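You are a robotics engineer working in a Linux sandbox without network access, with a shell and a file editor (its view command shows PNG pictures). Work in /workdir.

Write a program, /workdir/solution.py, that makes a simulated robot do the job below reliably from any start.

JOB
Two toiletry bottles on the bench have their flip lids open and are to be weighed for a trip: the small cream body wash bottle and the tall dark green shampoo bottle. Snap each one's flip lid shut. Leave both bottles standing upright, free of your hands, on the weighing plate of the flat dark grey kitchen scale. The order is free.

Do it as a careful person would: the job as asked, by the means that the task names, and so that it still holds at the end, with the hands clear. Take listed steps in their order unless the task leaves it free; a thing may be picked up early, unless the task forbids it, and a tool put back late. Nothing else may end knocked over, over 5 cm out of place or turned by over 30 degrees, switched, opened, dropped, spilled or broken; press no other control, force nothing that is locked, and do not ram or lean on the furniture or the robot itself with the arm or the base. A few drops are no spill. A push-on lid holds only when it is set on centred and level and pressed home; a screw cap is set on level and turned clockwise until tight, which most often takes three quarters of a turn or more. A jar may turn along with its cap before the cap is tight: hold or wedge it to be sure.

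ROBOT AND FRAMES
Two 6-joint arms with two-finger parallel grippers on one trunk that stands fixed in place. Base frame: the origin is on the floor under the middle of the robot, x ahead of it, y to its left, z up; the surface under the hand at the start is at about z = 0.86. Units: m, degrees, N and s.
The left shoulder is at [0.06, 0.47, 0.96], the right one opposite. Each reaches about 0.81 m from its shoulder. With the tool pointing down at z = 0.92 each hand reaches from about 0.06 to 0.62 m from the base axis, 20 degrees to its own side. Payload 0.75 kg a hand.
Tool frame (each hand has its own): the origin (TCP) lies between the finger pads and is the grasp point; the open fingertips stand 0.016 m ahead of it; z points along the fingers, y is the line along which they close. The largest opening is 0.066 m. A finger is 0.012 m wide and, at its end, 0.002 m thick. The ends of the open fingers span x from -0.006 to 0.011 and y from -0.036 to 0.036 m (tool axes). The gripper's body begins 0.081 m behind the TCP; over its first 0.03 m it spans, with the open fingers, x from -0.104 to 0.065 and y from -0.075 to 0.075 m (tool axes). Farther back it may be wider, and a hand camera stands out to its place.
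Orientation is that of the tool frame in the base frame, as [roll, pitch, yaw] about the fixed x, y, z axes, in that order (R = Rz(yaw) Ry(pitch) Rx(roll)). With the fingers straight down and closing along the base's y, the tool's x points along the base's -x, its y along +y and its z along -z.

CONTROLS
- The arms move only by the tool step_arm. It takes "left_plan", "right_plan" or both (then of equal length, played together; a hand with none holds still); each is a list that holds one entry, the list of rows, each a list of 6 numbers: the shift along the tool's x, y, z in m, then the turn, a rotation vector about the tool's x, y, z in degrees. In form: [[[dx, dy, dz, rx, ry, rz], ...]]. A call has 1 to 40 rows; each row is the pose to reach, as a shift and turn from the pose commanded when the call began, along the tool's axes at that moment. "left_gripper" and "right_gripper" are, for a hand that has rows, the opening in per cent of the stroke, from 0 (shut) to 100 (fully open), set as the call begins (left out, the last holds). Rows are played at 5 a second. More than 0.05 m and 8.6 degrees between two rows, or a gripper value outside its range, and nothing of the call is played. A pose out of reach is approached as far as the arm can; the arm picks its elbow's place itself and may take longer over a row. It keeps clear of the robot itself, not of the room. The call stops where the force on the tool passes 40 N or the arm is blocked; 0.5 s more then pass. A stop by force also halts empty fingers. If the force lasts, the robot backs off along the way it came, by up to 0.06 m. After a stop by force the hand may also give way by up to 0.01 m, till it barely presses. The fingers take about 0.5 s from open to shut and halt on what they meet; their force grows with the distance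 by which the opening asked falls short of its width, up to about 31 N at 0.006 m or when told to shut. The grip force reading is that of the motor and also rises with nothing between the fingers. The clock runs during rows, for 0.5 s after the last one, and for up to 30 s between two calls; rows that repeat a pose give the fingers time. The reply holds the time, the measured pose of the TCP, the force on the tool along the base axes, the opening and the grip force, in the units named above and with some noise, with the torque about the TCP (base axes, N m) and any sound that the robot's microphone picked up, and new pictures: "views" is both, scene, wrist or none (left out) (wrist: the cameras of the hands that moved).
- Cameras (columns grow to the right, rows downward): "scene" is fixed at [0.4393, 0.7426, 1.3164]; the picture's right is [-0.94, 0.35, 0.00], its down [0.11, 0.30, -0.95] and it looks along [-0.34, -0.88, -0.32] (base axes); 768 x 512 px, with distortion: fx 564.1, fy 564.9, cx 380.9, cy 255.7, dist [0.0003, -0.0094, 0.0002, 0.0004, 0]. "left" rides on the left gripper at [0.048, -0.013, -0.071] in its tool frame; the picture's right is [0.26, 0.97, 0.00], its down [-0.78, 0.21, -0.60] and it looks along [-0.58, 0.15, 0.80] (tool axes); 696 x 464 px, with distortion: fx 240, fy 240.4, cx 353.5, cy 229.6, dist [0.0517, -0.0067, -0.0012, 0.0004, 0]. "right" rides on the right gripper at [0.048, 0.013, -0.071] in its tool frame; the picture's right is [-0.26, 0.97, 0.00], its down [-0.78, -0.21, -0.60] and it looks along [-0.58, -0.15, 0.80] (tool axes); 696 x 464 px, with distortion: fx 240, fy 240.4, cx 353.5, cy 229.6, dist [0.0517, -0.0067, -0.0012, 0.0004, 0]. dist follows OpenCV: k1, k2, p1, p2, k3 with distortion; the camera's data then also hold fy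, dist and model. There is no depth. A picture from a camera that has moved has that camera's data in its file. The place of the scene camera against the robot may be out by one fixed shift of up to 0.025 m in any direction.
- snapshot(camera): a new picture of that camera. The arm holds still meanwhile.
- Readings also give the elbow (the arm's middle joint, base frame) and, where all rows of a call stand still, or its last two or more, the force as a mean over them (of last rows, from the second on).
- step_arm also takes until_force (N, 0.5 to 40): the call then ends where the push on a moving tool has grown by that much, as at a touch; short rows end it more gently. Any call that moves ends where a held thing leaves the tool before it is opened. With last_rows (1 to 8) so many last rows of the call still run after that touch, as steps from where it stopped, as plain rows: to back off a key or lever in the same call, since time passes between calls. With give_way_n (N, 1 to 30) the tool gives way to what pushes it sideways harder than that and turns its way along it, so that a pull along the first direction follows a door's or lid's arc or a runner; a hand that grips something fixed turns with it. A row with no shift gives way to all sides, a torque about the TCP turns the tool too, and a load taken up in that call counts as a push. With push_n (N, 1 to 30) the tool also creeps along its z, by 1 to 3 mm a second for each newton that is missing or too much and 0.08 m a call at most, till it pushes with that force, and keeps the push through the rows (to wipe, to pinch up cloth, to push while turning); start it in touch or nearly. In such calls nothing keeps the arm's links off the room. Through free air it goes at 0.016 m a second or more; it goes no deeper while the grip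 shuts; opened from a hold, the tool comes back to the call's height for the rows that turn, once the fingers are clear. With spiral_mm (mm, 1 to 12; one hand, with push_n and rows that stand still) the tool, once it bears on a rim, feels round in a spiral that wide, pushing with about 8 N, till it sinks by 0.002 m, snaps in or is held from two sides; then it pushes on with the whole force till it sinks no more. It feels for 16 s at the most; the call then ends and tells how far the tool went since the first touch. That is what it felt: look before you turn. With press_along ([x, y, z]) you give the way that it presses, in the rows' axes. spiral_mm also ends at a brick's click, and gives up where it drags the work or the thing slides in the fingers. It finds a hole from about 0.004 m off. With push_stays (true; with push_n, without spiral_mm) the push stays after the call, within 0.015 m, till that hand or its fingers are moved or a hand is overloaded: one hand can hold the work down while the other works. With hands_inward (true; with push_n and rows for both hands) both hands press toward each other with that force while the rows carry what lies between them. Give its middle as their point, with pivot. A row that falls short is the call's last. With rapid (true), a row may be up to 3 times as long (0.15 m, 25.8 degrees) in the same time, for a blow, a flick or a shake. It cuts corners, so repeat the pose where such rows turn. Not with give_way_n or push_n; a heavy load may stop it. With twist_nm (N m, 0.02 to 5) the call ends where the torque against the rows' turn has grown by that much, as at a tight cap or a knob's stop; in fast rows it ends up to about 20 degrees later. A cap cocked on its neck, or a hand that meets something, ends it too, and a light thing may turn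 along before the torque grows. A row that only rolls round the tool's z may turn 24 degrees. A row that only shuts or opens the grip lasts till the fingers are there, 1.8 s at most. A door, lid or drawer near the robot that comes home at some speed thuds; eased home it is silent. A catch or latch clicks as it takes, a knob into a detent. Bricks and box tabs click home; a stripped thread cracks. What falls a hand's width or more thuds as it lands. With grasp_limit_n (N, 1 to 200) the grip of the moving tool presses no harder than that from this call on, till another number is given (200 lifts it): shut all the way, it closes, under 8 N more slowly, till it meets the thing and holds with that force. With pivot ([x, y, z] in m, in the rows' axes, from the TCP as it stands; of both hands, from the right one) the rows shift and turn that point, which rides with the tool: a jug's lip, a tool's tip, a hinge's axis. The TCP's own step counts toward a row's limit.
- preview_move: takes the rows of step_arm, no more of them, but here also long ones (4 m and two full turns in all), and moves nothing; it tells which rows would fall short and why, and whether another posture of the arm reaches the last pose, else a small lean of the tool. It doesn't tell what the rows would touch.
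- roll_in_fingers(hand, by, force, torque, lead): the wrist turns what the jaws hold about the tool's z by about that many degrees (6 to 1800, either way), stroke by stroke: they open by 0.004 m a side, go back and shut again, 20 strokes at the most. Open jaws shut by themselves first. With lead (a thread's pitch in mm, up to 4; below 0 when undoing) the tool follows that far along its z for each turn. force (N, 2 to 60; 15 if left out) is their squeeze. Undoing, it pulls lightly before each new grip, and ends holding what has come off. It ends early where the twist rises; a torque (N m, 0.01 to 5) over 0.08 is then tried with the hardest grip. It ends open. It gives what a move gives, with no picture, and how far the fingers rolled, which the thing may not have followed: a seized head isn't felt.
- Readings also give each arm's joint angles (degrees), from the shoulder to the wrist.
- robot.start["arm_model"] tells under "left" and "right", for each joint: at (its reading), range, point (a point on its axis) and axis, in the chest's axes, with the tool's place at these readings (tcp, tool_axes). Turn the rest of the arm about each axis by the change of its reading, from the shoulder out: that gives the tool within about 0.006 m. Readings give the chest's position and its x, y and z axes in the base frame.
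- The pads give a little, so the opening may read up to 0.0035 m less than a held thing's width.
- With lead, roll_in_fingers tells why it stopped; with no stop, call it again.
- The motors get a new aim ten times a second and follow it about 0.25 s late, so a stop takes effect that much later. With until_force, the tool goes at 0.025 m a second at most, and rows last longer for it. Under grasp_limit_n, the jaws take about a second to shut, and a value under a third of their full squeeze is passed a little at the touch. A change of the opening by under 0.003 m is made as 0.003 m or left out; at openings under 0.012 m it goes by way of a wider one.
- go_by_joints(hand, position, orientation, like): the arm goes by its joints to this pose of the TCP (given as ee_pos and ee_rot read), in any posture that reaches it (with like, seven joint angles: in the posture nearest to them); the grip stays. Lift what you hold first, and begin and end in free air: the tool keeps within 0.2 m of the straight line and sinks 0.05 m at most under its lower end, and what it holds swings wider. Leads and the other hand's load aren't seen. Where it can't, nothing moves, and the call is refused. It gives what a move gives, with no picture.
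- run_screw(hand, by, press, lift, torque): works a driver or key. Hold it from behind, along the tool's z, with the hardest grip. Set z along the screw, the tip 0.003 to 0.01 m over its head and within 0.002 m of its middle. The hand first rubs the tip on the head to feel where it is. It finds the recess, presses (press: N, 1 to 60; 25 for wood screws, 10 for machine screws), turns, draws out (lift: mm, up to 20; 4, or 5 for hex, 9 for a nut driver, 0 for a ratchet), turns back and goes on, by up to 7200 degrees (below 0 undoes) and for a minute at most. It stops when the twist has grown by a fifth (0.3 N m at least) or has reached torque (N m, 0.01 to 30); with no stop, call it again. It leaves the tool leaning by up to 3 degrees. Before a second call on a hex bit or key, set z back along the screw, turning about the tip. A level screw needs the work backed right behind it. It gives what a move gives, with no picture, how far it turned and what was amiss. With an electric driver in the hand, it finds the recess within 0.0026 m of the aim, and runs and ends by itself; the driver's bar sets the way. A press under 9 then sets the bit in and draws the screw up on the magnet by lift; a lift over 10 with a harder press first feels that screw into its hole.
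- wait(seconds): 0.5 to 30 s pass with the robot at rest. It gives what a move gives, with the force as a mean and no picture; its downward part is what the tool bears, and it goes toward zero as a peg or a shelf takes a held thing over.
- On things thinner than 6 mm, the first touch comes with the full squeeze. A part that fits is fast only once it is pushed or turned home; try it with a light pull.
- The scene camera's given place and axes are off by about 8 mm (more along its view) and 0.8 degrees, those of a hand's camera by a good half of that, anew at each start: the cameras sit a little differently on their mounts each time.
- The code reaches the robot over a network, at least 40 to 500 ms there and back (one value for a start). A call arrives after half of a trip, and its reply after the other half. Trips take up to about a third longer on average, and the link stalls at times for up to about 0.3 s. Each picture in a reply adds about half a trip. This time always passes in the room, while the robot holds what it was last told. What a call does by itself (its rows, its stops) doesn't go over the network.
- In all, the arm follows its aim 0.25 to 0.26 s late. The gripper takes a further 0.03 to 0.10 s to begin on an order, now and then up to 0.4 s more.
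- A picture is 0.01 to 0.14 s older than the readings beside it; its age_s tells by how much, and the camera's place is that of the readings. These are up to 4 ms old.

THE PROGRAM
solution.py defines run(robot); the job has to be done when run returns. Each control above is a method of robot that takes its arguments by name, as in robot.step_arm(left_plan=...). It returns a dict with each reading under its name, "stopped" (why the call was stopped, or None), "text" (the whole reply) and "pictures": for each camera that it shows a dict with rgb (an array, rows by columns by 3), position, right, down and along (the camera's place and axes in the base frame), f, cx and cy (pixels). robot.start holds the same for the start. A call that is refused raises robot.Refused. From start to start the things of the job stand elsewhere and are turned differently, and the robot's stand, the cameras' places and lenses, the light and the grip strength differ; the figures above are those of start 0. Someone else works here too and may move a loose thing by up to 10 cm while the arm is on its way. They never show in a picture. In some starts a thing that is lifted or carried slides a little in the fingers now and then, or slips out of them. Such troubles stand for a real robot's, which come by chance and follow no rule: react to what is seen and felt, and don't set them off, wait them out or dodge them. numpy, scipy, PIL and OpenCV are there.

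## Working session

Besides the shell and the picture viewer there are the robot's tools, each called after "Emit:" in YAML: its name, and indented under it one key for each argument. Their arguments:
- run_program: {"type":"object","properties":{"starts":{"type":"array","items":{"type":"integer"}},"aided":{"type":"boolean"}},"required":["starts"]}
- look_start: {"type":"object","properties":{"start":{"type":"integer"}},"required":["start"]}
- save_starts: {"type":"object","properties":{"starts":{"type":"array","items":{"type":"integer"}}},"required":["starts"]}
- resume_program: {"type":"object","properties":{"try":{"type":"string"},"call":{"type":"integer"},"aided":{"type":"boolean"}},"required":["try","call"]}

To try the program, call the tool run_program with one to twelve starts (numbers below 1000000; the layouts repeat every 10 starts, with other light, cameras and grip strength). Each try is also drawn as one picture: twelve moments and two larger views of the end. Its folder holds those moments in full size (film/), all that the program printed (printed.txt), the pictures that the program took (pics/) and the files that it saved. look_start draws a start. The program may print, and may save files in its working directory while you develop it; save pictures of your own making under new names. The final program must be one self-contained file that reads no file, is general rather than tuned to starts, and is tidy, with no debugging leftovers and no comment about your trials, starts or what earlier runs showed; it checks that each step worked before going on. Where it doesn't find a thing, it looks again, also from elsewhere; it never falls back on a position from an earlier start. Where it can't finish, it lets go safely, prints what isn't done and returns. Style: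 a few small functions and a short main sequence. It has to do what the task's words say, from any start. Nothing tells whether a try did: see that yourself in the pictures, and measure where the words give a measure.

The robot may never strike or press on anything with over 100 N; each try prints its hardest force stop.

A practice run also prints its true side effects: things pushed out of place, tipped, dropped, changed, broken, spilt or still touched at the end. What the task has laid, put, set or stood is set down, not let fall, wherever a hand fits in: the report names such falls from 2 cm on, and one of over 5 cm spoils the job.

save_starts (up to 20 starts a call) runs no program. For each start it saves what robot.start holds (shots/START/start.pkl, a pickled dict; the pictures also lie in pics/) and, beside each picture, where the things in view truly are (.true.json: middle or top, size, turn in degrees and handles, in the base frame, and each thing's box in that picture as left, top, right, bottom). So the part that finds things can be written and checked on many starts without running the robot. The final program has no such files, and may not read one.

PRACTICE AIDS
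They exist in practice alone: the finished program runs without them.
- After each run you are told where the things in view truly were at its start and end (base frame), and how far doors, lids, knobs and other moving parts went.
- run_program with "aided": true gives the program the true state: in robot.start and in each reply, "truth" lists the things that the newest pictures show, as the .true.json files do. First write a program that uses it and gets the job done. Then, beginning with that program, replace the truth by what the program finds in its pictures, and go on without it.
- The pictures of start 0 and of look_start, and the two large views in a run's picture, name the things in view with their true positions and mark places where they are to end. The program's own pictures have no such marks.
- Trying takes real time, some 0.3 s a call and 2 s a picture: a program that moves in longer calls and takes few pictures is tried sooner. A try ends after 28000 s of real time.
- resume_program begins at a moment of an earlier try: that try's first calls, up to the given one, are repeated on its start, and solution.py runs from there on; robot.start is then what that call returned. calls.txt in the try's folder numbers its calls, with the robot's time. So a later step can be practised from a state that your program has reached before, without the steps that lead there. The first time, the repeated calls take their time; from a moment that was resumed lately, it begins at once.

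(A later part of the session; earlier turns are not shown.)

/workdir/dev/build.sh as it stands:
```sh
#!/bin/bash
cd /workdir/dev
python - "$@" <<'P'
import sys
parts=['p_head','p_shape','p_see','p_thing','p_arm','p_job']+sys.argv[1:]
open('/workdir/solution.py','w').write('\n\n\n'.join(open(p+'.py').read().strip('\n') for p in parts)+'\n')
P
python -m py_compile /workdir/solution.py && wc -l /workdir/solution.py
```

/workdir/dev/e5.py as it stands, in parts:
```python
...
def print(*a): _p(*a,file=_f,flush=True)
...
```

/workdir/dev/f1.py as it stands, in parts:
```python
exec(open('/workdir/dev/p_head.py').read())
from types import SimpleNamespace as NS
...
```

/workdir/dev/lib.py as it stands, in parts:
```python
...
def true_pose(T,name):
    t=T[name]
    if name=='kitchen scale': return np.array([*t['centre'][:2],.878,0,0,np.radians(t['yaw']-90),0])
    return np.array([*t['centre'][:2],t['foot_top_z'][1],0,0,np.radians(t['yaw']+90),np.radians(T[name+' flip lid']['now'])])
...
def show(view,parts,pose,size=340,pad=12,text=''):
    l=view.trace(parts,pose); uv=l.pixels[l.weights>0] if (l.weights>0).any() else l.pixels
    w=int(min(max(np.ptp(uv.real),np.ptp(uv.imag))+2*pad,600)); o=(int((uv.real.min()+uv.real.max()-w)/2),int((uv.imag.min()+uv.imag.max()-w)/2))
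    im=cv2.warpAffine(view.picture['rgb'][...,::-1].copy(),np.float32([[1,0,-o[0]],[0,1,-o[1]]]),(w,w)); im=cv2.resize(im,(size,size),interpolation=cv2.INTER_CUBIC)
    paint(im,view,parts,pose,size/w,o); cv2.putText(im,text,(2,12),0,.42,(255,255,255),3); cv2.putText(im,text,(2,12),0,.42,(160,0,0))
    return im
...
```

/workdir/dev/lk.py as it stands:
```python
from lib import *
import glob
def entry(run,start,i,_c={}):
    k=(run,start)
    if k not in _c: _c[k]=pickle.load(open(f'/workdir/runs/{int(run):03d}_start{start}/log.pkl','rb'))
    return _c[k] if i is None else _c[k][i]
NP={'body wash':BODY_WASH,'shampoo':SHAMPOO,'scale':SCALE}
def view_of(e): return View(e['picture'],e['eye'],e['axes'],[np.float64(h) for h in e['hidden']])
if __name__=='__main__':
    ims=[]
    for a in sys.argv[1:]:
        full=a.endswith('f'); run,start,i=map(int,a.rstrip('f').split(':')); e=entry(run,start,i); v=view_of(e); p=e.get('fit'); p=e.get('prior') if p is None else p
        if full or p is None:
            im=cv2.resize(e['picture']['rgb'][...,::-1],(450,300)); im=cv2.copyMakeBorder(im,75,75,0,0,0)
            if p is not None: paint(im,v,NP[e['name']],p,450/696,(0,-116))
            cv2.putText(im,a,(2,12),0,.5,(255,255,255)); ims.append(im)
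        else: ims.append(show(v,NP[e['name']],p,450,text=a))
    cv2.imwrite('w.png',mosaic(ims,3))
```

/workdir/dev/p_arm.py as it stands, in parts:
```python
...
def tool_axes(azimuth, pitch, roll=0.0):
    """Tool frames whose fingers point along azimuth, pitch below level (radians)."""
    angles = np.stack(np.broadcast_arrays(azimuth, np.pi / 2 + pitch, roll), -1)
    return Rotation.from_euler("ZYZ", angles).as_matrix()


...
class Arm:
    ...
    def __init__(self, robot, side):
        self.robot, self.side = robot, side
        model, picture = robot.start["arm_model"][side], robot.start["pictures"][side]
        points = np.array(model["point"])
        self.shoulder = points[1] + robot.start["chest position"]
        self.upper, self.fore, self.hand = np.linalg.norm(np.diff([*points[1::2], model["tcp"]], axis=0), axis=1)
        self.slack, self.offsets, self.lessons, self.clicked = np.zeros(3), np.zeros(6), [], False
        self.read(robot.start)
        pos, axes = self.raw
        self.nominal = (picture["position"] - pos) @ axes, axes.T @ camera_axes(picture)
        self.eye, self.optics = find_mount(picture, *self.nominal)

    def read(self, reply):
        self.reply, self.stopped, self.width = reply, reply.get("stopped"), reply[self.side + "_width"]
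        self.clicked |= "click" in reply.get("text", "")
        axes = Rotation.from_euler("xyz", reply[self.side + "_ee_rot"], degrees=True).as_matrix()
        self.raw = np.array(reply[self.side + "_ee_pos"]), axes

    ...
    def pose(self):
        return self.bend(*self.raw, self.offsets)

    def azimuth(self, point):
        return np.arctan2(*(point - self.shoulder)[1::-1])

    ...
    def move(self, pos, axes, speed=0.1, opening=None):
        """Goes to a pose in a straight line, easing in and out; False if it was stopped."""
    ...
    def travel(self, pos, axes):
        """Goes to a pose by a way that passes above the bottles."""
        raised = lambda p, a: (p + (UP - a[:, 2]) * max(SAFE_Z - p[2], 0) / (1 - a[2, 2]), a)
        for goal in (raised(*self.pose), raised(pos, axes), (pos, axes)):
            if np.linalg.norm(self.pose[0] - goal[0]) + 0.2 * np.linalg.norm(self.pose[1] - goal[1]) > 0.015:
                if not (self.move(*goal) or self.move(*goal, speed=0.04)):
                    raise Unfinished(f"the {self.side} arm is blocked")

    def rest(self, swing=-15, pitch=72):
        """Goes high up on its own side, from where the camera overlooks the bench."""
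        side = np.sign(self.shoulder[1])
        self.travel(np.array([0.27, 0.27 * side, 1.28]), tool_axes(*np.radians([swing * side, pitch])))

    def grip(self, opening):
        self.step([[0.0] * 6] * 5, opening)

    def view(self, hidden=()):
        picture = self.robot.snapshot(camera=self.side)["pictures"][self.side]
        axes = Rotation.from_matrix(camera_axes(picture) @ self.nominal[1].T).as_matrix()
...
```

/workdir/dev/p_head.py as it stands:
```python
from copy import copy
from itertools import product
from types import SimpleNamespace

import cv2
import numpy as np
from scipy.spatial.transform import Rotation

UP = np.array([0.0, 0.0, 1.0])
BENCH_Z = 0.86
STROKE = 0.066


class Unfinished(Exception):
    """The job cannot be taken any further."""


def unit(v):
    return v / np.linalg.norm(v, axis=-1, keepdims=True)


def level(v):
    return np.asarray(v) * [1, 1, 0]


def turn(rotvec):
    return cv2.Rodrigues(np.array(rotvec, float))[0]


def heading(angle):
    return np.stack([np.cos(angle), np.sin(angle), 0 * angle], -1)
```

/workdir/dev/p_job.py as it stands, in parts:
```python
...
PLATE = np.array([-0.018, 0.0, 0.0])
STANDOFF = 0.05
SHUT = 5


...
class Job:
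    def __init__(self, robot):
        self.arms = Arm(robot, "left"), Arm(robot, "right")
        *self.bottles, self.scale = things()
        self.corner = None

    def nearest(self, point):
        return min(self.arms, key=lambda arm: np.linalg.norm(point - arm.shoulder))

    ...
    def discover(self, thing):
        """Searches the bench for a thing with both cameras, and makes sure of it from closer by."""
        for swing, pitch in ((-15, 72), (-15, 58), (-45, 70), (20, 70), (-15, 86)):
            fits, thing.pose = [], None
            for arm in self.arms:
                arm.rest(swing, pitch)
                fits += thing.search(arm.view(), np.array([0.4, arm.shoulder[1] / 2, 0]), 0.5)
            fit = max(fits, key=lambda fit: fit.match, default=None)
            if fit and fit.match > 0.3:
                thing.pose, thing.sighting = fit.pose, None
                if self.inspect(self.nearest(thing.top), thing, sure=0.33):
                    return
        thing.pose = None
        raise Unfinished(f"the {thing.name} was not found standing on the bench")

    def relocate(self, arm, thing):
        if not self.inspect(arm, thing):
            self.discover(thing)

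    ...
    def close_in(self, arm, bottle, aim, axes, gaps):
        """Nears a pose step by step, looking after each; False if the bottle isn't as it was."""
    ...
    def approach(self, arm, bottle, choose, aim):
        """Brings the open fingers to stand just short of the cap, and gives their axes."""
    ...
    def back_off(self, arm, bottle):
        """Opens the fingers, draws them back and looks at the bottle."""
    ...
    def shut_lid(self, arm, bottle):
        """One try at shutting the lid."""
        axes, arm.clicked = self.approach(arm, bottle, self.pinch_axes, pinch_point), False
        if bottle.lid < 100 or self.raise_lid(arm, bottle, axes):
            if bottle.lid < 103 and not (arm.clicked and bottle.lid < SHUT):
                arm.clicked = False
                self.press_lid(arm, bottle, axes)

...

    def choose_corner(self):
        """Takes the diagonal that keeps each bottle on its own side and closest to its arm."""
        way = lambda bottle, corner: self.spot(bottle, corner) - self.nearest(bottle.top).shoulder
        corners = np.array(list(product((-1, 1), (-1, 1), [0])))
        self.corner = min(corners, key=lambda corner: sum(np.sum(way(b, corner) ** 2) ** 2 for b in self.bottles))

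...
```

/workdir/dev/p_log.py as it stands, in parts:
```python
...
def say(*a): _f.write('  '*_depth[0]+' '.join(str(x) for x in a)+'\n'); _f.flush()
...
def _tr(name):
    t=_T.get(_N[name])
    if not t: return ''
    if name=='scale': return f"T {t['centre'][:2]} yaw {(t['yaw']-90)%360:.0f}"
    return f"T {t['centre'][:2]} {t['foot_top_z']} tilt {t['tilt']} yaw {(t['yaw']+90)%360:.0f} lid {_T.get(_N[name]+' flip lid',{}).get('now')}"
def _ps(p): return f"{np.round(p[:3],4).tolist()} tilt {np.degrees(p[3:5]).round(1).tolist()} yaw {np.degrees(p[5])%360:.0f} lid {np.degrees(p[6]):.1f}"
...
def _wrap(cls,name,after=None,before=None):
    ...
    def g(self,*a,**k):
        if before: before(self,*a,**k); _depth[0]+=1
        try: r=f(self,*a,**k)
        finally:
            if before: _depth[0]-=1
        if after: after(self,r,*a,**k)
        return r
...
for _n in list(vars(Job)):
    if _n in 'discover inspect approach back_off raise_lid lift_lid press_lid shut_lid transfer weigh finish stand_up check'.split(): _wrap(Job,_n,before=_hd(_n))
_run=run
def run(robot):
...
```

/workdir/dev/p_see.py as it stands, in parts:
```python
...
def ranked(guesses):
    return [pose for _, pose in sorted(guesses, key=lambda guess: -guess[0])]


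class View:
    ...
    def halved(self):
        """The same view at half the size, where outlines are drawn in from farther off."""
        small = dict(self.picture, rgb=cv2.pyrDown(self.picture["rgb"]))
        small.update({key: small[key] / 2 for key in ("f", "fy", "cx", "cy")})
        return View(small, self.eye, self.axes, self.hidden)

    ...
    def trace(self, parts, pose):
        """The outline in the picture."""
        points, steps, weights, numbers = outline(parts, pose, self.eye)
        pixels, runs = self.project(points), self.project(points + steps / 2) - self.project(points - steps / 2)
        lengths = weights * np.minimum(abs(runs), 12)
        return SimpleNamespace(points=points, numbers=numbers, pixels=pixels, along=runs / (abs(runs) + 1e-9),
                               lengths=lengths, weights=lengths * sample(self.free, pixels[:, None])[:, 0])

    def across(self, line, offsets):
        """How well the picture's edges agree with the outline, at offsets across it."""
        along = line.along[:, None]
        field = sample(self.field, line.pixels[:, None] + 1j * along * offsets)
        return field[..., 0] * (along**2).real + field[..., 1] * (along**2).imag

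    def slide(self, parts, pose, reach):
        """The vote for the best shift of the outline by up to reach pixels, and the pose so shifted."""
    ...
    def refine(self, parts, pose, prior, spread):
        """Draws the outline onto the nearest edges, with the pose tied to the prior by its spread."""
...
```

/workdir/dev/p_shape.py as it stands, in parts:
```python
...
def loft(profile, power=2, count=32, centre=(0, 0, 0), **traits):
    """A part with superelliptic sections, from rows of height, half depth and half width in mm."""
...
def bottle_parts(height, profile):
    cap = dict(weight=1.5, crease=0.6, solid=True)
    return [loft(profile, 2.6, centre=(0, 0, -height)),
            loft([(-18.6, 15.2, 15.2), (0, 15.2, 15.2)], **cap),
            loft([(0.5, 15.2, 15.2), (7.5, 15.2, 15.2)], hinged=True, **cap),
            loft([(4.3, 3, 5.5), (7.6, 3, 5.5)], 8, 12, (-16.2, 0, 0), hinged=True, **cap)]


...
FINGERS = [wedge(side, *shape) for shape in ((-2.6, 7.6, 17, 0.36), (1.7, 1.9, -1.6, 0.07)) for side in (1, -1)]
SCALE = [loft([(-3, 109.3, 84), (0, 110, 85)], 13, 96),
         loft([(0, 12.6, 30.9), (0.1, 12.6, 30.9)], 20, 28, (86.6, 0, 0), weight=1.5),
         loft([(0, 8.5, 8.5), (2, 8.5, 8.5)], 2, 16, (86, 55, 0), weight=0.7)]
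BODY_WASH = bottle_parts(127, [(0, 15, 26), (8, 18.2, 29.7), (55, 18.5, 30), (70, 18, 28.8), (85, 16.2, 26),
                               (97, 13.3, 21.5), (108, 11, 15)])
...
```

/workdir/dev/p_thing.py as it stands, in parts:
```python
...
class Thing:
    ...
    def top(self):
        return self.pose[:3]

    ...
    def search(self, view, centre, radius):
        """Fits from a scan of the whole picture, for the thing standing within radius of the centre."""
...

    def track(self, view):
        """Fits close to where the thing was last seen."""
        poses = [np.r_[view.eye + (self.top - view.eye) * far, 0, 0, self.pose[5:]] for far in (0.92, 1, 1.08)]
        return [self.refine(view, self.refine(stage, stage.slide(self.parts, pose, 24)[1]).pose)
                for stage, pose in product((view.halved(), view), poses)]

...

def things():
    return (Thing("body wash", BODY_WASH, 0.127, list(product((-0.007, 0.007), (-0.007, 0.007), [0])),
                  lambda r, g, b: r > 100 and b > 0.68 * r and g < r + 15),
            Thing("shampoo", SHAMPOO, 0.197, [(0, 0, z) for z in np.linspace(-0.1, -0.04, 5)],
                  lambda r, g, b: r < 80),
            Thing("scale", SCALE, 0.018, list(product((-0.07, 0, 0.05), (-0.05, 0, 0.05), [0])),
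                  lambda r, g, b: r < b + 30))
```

View /workdir/dev/w.png

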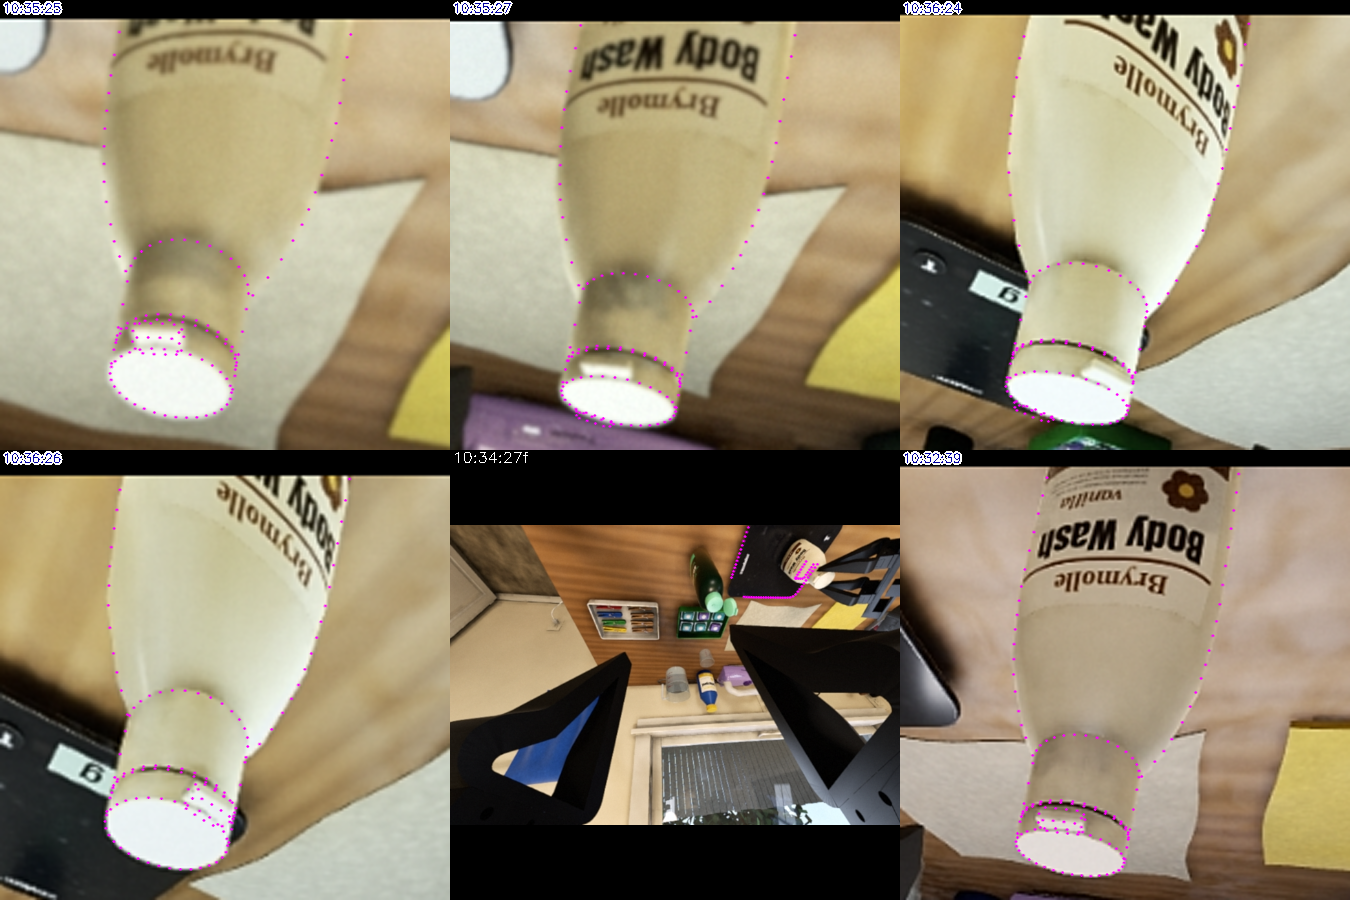

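```bash
cd /workdir; grep -B6 -A8 "124.4 stopped" runs/010_start31/log.txt | sed 's/, /,/g; s/  */ /g; s/ off.*//' | cut -c1-190; cd dev; cat > t16.py <<'E'
from lk import *
E=[e for s in range(31,40) for e in entry(10,s,None) if e.get('fit') is not None and 'prior' in e]
TN={'body wash':'body wash bottle','shampoo':'shampoo bottle','scale':'kitchen scale'}
for name in TN:
    R=[]
    for e in E:
        if e['name']==name and TN[name] in e['truth']:
            t=true_pose(e['truth'],TN[name]); sh=np.array([.06,.47 if e['side']=='left' else -.47,0]); r=unit(level(t[:3]-sh)); d=e['fit'][:3]-t[:3]
            R.append([d@r*1000,d[2]*1000,np.linalg.norm(t[:3]-e['eye'])*1000,np.degrees(e['fit'][3:5]@r[:2]),np.degrees(e['fit'][3:5]@np.cross(UP,r)[:2])])
    R=np.array(R)
    for lo,hi in ((0,110),(110,190),(190,300),(300,430),(430,900)):
        k=(R[:,2]>lo)&(R[:,2]<hi)
        if k.any(): print(name,lo,hi,k.sum(),np.median(R[k],0).round(1),(1.5*np.median(abs(R[k]-np.median(R[k],0)),0)).round(1))
# tab
for name in ('body wash','shampoo'):
  for shut in (True,False):
    S=[]
    for e in E:
        if e['name']==name and e['width']>.06 and np.linalg.norm(e['fit'][:3]-e['eye'])<.17:
            t=true_pose(e['truth'],TN[name])
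            if (t[6]<.02)==shut and np.cos(t[5]-e['fit'][5])>.98 and abs(t[6]-e['fit'][6])<.1: S.append((view_of(e),e['fit']))
    S=S[::max(1,len(S)//25)]; res=[]
    for z0,z1,out,hw in product((0.5,1.5,2.5,3.5,4.3),(3.5,4.5,5.5,6.5,7.6),(18.5,19.2,20),(4.5,5.5,6.5)):
        if z1-z0<1.5: continue
        parts=NP[name][:3]+[loft([(z0,(out-13.2)/2,hw),(z1,(out-13.2)/2,hw)],8,12,(-(out+13.2)/2,0,0),hinged=True,weight=1.5,crease=.6,solid=True)]; a=b=0
        for v,p in S:
            l=v.trace(parts,p); k=l.numbers==3; c=v.across(l,np.array([0.]))[:,0]; a+=l.weights[k]@c[k]; b+=l.weights[k].sum()
        res.append((round(a/b,3),z0,z1,out,hw))
    print(name,shut,len(S),sorted(res)[::-1][:5],[r for r in res if r[1:]==(4.3,7.6,19.2,5.5)])
E
python t16.py
```

```text
 LOOK 23 l body wash 0.49 [0.334,0.405,0.9867] tilt [-0.4,-0.8] yaw 339 lid 0.0 | T [0.339,0.399] [0.86,0.987] tilt 0 yaw 339 lid -0.0
 mv l 118.6 [0.331,0.408,0.989] err [-0.2,-0.5,0.7] 0.3 w 0.0659 F [-1.0,1.0,7.0] T [0.339,0.399] [0.86,0.987] tilt 0 yaw 339 lid -0.0
 LOOK 24 l body wash 0.47 [0.3348,0.4051,0.9863] tilt [-0.4,-0.7] yaw 339 lid 0.2 | T [0.339,0.399] [0.86,0.987] tilt 0 yaw 339 lid -0.0
 grip 0 0.0302 21.6 T [0.339,0.398] [0.86,0.987] tilt 0 yaw 340 lid -0.0
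 > transfer body wash
 LOOK 25 r scale 0.5 [0.4004,0.1491,0.8719] tilt [0.2,0.7] yaw 90 lid 110.0 | T [0.4,0.14] yaw 90
 !! left 124.4 stopped in row 8 (left hand): the held thing left the tool; the commanded pose is now the measured one ['stopped in row 8 (left hand): the held thing left the tool; the comman
 mv l 124.4 [0.331,0.407,1.021] err [1.8,0.6,0.8] 0.6 w 0.0 F [-1.0,-3.0,-3.0] T [0.338,0.396] [0.86,0.987] tilt 0 yaw 339 lid -0.0
 > back_off body wash
 grip 0.066 0.0659 0.0 T [0.338,0.396] [0.86,0.987] tilt 0 yaw 339 lid -0.0
 mv l 129.1 [0.308,0.432,1.069] err [0.6,1.5,-6.0] 1.4 w 0.0659 F [4.0,-2.0,-7.0] T [0.338,0.396] [0.86,0.987] tilt 0 yaw 339 lid -0.0
 LOOK 26 l body wash 0.44 [0.3327,0.4024,0.9868] tilt [0.1,0.1] yaw 339 lid 0.6 | T [0.338,0.396] [0.86,0.987] tilt 0 yaw 339 lid -0.0
 > weigh body wash
 > inspect scale
 mv l 131.8 [0.291,0.45,1.13] err [0.7,0.1,0.4] 0.5 w 0.0659 F [1.0,-4.0,-8.0] 
body wash 0 110 27 [-3.9 -0.1 94.3 -0.1 -0.2] [7.3 0.4 7.9 0.3 0.3]
body wash 110 190 178 [-3.300e+00  1.000e-01  1.464e+02  1.000e-01 -2.000e-01] [ 6.2  0.8 28.1  0.4  0.7]
body wash 190 300 18 [ 6.000e-01  4.000e-01  2.322e+02  3.000e-01 -2.000e-01] [5.4 1.7 5.2 1.6 0.9]
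shampoo 0 110 21 [ 1.2  0.1 94.1  0.1 -0.1] [5.  0.3 8.3 0.2 0.5]
shampoo 110 190 71 [ -0.3   0.3 138.7   0.   -0.2] [ 6.   0.9 18.7  0.3  0.5]
shampoo 190 300 18 [  1.7   0.6 227.4   0.4  -0.9] [4.7 3.3 9.8 2.3 1.9]
scale 300 430 78 [ 8.000e-01 -4.100e+00  3.985e+02 -2.000e-01  1.000e-01] [5.3 1.2 4.5 0.4 0.5]
scale 430 900 22 [ 4.40e+00 -4.00e+00  5.74e+02 -0.00e+00 -4.00e-01] [ 8.6  1.7 90.4  0.5  0.8]
body wash True 30 [(np.float64(0.401), 4.3, 6.5, 18.5, 5.5), (np.float64(0.398), 4.3, 6.5, 19.2, 5.5), (np.float64(0.391), 4.3, 6.5, 18.5, 6.5), (np.float64(0.361), 4.3, 6.5, 19.2, 6.5), (np.float64(0.353), 3.5, 6.5, 19.2, 5.5)] [(np.float64(0.347), 4.3, 7.6, 19.2, 5.5)]
body wash False 40 [(np.float64(0.42), 4.3, 6.5, 19.2, 5.5), (np.float64(0.409), 4.3, 6.5, 19.2, 6.5), (np.float64(0.394), 4.3, 6.5, 20, 5.5), (np.float64(0.355), 4.3, 7.6, 19.2, 5.5), (np.float64(0.348), 4.3, 6.5, 20, 6.5)] [(np.float64(0.355), 4.3, 7.6, 19.2, 5.5)]
shampoo True 36 [(np.float64(0.429), 4.3, 6.5, 19.2, 5.5), (np.float64(0.429), 4.3, 6.5, 18.5, 6.5), (np.float64(0.418), 4.3, 6.5, 18.5, 5.5), (np.float64(0.393), 4.3, 6.5, 19.2, 6.5), (np.float64(0.393), 3.5, 6.5, 18.5, 5.5)] [(np.float64(0.348), 4.3, 7.6, 19.2, 5.5)]
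shampoo False 28 [(np.float64(0.425), 4.3, 6.5, 20, 5.5), (np.float64(0.419), 4.3, 6.5, 19.2, 6.5), (np.float64(0.417), 4.3, 6.5, 19.2, 5.5), (np.float64(0.401), 4.3, 6.5, 20, 6.5), (np.float64(0.354), 4.3, 6.5, 20, 4.5)] [(np.float64(0.332), 4.3, 7.6, 19.2, 5.5)]
```

```bash
cd /workdir/dev; cat > t17.py <<'E'
from lk import *
E=[e for s in range(31,40) for e in entry(10,s,None) if e.get('name')=='scale' and 'prior' in e]
V=[(view_of(e),e) for e in E if e['fit'] is not None][::3]
for a,b,dz,dd,th,pw in ((110,85,0,0,3,13),(110,85,-4,-4,3,13),(110,85,-3,-1,3,13),(108.7,84,0,0,3,13),(109,84,-1,0,3,13),(109,84,0,0,6,13),(110,85,-2,0,6,13),(109.3,84.3,-2,-1,3,13),(109,84,0,0,1.5,13)):
    P=[loft([(dz-th,a-.7,b-1),(dz,a,b)],pw,96),loft([(dd,12.6,30.9),(dd+.1,12.6,30.9)],20,28,(86.6*a/110,0,0),weight=1.5),loft([(dd,8.5,8.5),(dd+2,8.5,8.5)],2,16,(86*a/110,55*b/85,0),weight=.7)]
    t=things()[2]; t.parts=P; F=[t.refine(v,e['fit']) for v,e in V]
    print(a,b,dz,dd,th,'z',np.median([f.pose[2]-.878 for f in F]).round(4),'whole',np.mean([f.whole for f in F]).round(3),'match',np.mean([f.match for f in F]).round(3))
t=things()[2]; rng=np.random.default_rng(0); R=[]
for e in E:
    v=view_of(e); t.pose=e['prior'] if e['fit'] is None else e['fit']; f=max(t.track(v),key=lambda f:f.whole); p=t.pose
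    t.pose=p+np.r_[rng.uniform(.03,.1)*heading(np.array(rng.uniform(0,6.3))),0,0,0,0]; G=[g for g in t.track(v)+t.search(v,p[:3],.17) if np.linalg.norm(g.pose[:3]-p[:3])>.02]
    R.append([f.whole,f.match,max([g.whole for g in G],default=0),max([g.match for g in G],default=0)])
R=np.array(R); print(np.sort(R[:,:2],0)[:8].round(2).T, np.sort(R[:,2:],0)[-8:].round(2).T)
E
python t17.py
```

```text
110 85 0 0 3 z -0.0043 whole 0.558 match 0.521
110 85 -4 -4 3 z -0.0004 whole 0.558 match 0.521
110 85 -3 -1 3 z -0.0018 whole 0.559 match 0.521
108.7 84 0 0 3 z -0.0004 whole 0.557 match 0.521
109 84 -1 0 3 z -0.0003 whole 0.558 match 0.521
109 84 0 0 6 z -0.0014 whole 0.555 match 0.521
110 85 -2 0 6 z -0.0034 whole 0.554 match 0.519
109.3 84.3 -2 -1 3 z -0.0002 whole 0.559 match 0.521
109 84 0 0 1.5 z -0.0009 whole 0.557 match 0.521
[[0.29 0.39 0.4  0.4  0.41 0.41 0.41 0.41]
 [0.23 0.32 0.34 0.37 0.38 0.39 0.39 0.4 ]] [[0.39 0.4  0.4  0.4  0.41 0.44 0.45 0.52]
 [0.34 0.34 0.38 0.38 0.4  0.4  0.41 0.45]]
```

```bash
cd /workdir/dev; python - <<'E'
s=open('p_shape.py').read()
a=s.index('SCALE = ['); b=s.index('BODY_WASH =')
s=s[:a]+'''SCALE = [loft([(-5, 108.6, 83.3), (-2, 109.3, 84.3)], 13, 96),
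         loft([(-1, 12.6, 30.9), (-0.9, 12.6, 30.9)], 20, 28, (86, 0, 0), weight=1.5),
         loft([(-1, 8.5, 8.5), (1, 8.5, 8.5)], 2, 16, (85.5, 54.6, 0), weight=0.7)]
'''+s[b:]
s=s.replace('(7.6, 3, 5.5)','(6.5, 3, 5.5)'); open('p_shape.py','w').write(s)
E
cat > t17.py <<'E'
from lk import *
E=[e for s in range(31,40) for e in entry(10,s,None) if e.get('name')=='scale' and 'prior' in e]
t=things()[2]; rng=np.random.default_rng(0); R=[]; ims=[]
for e in E:
    v=view_of(e); t.pose=e['prior'] if e['fit'] is None else e['fit']; f=max(t.track(v),key=lambda f:f.whole); p=f.pose
    pl=lambda p: v.eye+(p[:3]-v.eye)*(v.eye[2]-.878)/(v.eye[2]-p[2])
    t.pose=p+np.r_[rng.uniform(.03,.1)*heading(np.array(rng.uniform(0,6.3))),0,0,0,0]; G=t.track(v)+t.search(v,p[:3],.17); b=max(G,key=lambda g:g.match)
    G=[g for g in G if np.linalg.norm(pl(g.pose)-pl(p))>.008]; g=max(G,key=lambda g:g.match,default=None)
    R.append([f.whole,f.match,max([g.whole for g in G],default=0),g.match if g else 0,np.linalg.norm(pl(b.pose)-pl(p))*1000])
    if g and g.match>.3: ims.append(show(v,SCALE,g.pose,340,text=f'{g.match:.2f} {g.whole:.2f} true {f.match:.2f} {f.whole:.2f} d {np.linalg.norm(pl(g.pose)-pl(p))*1000:.0f}'))
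R=np.array(R); print(np.sort(R[:,:2],0)[:8].round(2).T, np.sort(R[:,2:],0)[-8:].round(2).T); cv2.imwrite('w.png',mosaic(ims[:8],4))
E
python t17.py
```

```text
[[0.31 0.39 0.39 0.4  0.41 0.41 0.41 0.42]
 [0.24 0.35 0.36 0.36 0.37 0.38 0.39 0.4 ]] [[ 0.38  0.39  0.39  0.39  0.4   0.41  0.43  0.47]
 [ 0.35  0.36  0.37  0.38  0.38  0.39  0.39  0.4 ]
 [ 3.17  7.63  7.64  8.13  8.42  8.98 11.31 12.26]]
```

View /workdir/dev/w.png

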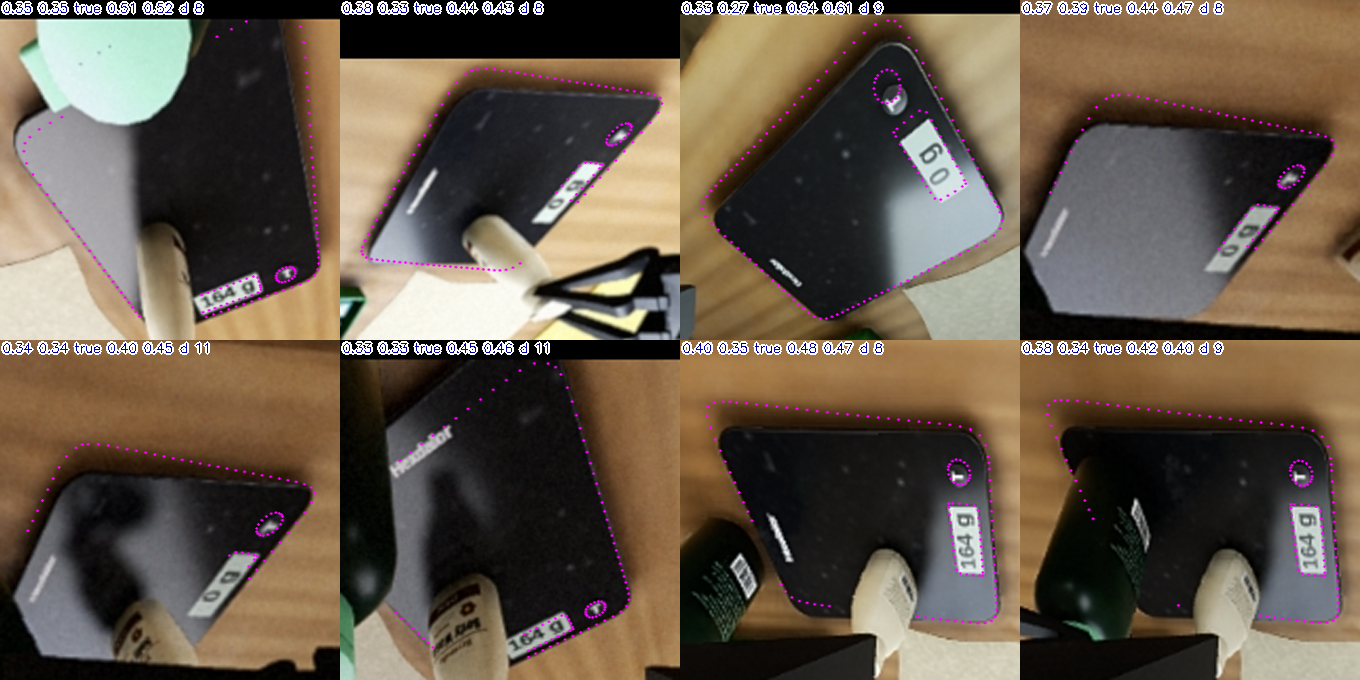

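```bash
cd /workdir/dev; python - <<'E'
s=open('p_thing.py').read()
a=s.index('    def track(self'); b=s.index('def things')
s=s[:a]+'''    def track(self, view, pose):
        """Fits close to a pose."""
        guesses = [np.r_[view.eye + (pose[:3] - view.eye) * far, 0, 0, pose[5:]] for far in (0.92, 1, 1.08)]
        return [self.refine(view, self.refine(stage, stage.slide(self.parts, guess, 24)[1]).pose)
                for stage, guess in product((view.halved(), view), guesses)]

    def read_lid(self, view, pose):
        """The best fit over all yaws and lid angles. A shut lid doesn't show front from back, so that is kept."""
        fits = [self.refine(view, np.r_[pose[:5], self.pose[5:]])]
        for lid in (0, 20, 45, 70, 90, 110, 140):
            yaws = self.pose[5] + np.radians(np.arange(-180, 180, 15)) * (1 if lid > 30 else 0.4)
            guesses = ranked(view.slide(self.parts, np.r_[pose[:5], yaw, np.radians(lid)], 14) for yaw in yaws)
            fits += [self.refine(view, guess) for guess in guesses[:6]]
        return max(fits, key=lambda fit: fit.merit + 8 * (np.cos(fit.pose[5:] - self.pose[5:]) > 0.95).sum())

    def find(self, view):
        """The thing in this view, at or around its last place; None if it isn't seen."""
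        def score(fit):
            near = np.linalg.norm(fit.pose[:3] - self.top) < 0.03
            return fit.match - 0.05 if not near else fit.match if self.hinged else fit.whole

        fits = self.track(view, self.pose)
        if max(map(score, fits)) < 0.34:
            fits += self.search(view, self.top, 0.17)
        best = max(fits, key=score).pose
        fit = self.read_lid(view, best) if self.hinged else max(fits + self.track(view, best), key=score)
        return fit if score(fit) > 0.22 else None


'''+s[b:]
open('p_thing.py','w').write(s)

s=open('p_arm.py').read()
a=s.index('    def rest(self'); b=s.index('    def grip(')
s=s[:a]+'''    def rest(self, swing=-15, pitch=72):
        """Goes high up on its own side, from where the camera overlooks the bench."""
        self.travel(self.perch, tool_axes(*np.radians([swing * np.sign(self.perch[1]), pitch])))

    def overlook(self, point):
        """Goes high up on its own side and turns the camera toward a point."""
        way = unit(point - self.perch)
        self.travel(self.perch, tool_axes(np.arctan2(way[1], way[0]), min(0.3 - np.arcsin(way[2]), 1.4)))

'''+s[b:]
s=s.replace('''        self.slack, self.offsets, self.lessons,''','''        self.perch = np.array([0.27, 0.27 * np.sign(self.shoulder[1]), 1.28])
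        self.slack, self.offsets, self.lessons,''')
open('p_arm.py','w').write(s)

s=open('p_job.py').read()
s=s.replace("STANDOFF = 0.05\n","STANDOFF = 0.05\nHOVER = 0.019\n")
s=s.replace('''        self.corner = None
''','''        self.hands, self.corner = {}, None
''')
s=s.replace('''        for swing, pitch in ((-15, 72), (-15, 58), (-45, 70), (20, 70), (-15, 86)):
            fits, thing.pose = [], None
''','''        known = thing.pose
        for swing, pitch in ((-15, 72), (-15, 58), (-45, 70), (20, 70), (-15, 86)):
            fits, thing.pose = [], known
''').replace('''        thing.pose = None
        raise''','''        raise''')
a=s.index('    def choose_corner')
s=s[:a]+'''    def assign(self):
        """Gives each bottle the nearer arm, and takes the diagonal that keeps each closest to its arm."""
        self.hands = {bottle: self.nearest(bottle.top) for bottle in self.bottles}
        cost = lambda corner: sum(np.linalg.norm(self.spot(b, corner) - arm.shoulder) ** 4 for b, arm in self.hands.items())
        self.corner = min(np.array(list(product((-1, 1), (-1, 1), [0]))), key=cost)

    def carry(self, arm, bottle, foot, swing, speed):
        """Moves the held bottle, upright and turned by swing, to have its foot at a point; False if it is lost."""
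        pos, axes = arm.pose
        change = turn(UP * swing) @ turn(-level(bottle.pose[3:6]))
        goal, held = foot + bottle.height * UP + change @ (pos - bottle.top), (bottle.top - pos) @ axes
        for _ in range(3):
            if arm.move(goal, change @ axes, speed) or arm.width < 0.02:
                break
        pos, axes = arm.pose
        bottle.pose = np.r_[pos + axes @ held, 0, 0, bottle.pose[5] + swing, bottle.pose[6]]
        bottle.floor = bottle.top[2] - bottle.height
        return not arm.stopped and arm.width > 0.02

    def hold_over(self, arm, bottle, point, azimuth, speed):
        """Carries the bottle until it is seen hanging upright over a point, clear of the plate; False if it is lost."""
        foot = level(point) + UP * (BENCH_Z + self.scale.height + HOVER)
        for _ in range(3):
            if not self.carry(arm, bottle, foot, azimuth - bearing(arm.pose[1][:, 2]), speed):
                return False
            self.look_in_hand(arm, bottle)
            if bottle.top[2] - bottle.height > foot[2] - 0.004 and np.hypot(*bottle.pose[3:5]) < 0.035:
                break
        return True

    def look_in_hand(self, arm, bottle):
        """Updates how the bottle hangs in the fingers."""
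        fit = max(bottle.track(arm.view(), bottle.pose), key=lambda fit: fit.match)
        if fit.match > 0.25:
            bottle.pose = fit.pose

    def watch(self, helper, seen):
        """Looks at the scale with the idle arm and follows any shift since the pose seen; gives the pose now seen."""
        view, twin = helper.view(), copy(self.scale)
        twin.pose = twin.pose if seen is None else seen
        fit = twin.find(view)
        if not fit:
            return seen
        way = fit.pose[:3] - view.eye
        pose = np.r_[view.eye + way * (self.scale.top[2] - view.eye[2]) / way[2], 0, 0, fit.pose[5:]]
        if seen is None:
            return pose
        if np.linalg.norm(pose[:3] - seen[:3]) < 0.012:
            return seen
        self.scale.pose, self.scale.sighting = self.scale.pose + pose - seen, None
        return pose

    def transfer(self, arm, bottle, helper, seen):
        """Lifts the held bottle just clear of the scale, takes it there and sets it down."""
        point, azimuth = bottle.top, bearing(arm.pose[1][:, 2])
        for _ in range(5):
            if not self.hold_over(arm, bottle, point, azimuth, 0.05):
                return
            seen, spot = self.watch(helper, seen), self.spot(bottle)
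            if np.linalg.norm(level(spot - point)) < 0.002:
                break
            point, azimuth = spot, arm.azimuth(spot)
        for height in (0.01, 0.003, -0.003):
            if not self.carry(arm, bottle, level(point) + UP * (BENCH_Z + self.scale.height + height), 0, 0.02):
                return

    def weigh(self, arm, bottle):
        """One try at taking the bottle by its cap and standing it on the plate."""
        helper = self.arms[arm is self.arms[0]]
        helper.overlook(self.scale.top)
        self.relocate(arm, self.scale)
        seen = self.watch(helper, None)
        axes = self.approach(arm, bottle, self.grasp_axes, grasp_point)
        if self.close_in(arm, bottle, grasp_point, axes, (0.022, 0)):
            arm.grip(0)
            if 0.025 < arm.width < 0.035:
                self.transfer(arm, bottle, helper, seen)
                local = (bottle.top - self.scale.top) @ turn(UP * self.scale.pose[5])
                bottle.floor = BENCH_Z + self.scale.height * (abs(local[0]) < 0.11 and abs(local[1]) < 0.085)
                bottle.pose[2] = bottle.floor + bottle.height
        self.back_off(arm, bottle)

    def in_place(self, bottle):
        error = bottle.top - bottle.height * UP - self.spot(bottle)
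        return np.linalg.norm(error) < 0.016 and np.hypot(*bottle.pose[3:5]) < np.radians(5)

    def finish(self, bottle):
        """Works on a bottle until it is seen shut and standing on the plate."""
        arm = self.hands[bottle]
        for _ in range(9):
            if bottle.lid > SHUT:
                self.shut_lid(arm, bottle)
            elif not self.in_place(bottle):
                self.weigh(arm, bottle)
            else:
                return arm.rest()
        raise Unfinished(f"the {bottle.name} did not end up shut on the plate")

    def recheck(self, bottle):
        for thing in (self.scale, bottle):
            self.relocate(self.hands[bottle], thing)
        self.finish(bottle)


def run(robot):
    job = Job(robot)
    try:
        for thing in (*job.bottles, job.scale):
            job.discover(thing)
        job.assign()
        for arm in job.arms:
            arm.rest()
        for bottle in job.bottles:
            job.finish(bottle)
        job.recheck(job.bottles[0])
    except Unfinished as trouble:
        print("Not done:", trouble)
'''
open('p_job.py','w').write(s)
s=open('p_head.py').read()
s+='''

def bearing(v):
    return np.arctan2(v[1], v[0])
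'''
open('p_head.py','w').write(s)
s=open('p_arm.py').read().replace('np.arctan2(*(point - self.shoulder)[1::-1])','bearing(point - self.shoulder)').replace('np.arctan2(way[1], way[0])','bearing(way)'); open('p_arm.py','w').write(s)
s=open('p_log.py').read().replace("stand_up check'","stand_up recheck'").replace("_run=run","_wrap(Job,'watch',lambda s,r,h,seen: say('WATCH',_last['v'],LOG[-1].get('fit') is not None and _ps(LOG[-1]['fit']),'moved' if seen is not None and r is not seen else '','|',_tr('scale')))\n_run=run"); open('p_log.py','w').write(s)
E
./build.sh p_log
```

```text
875 /workdir/solution.py
```

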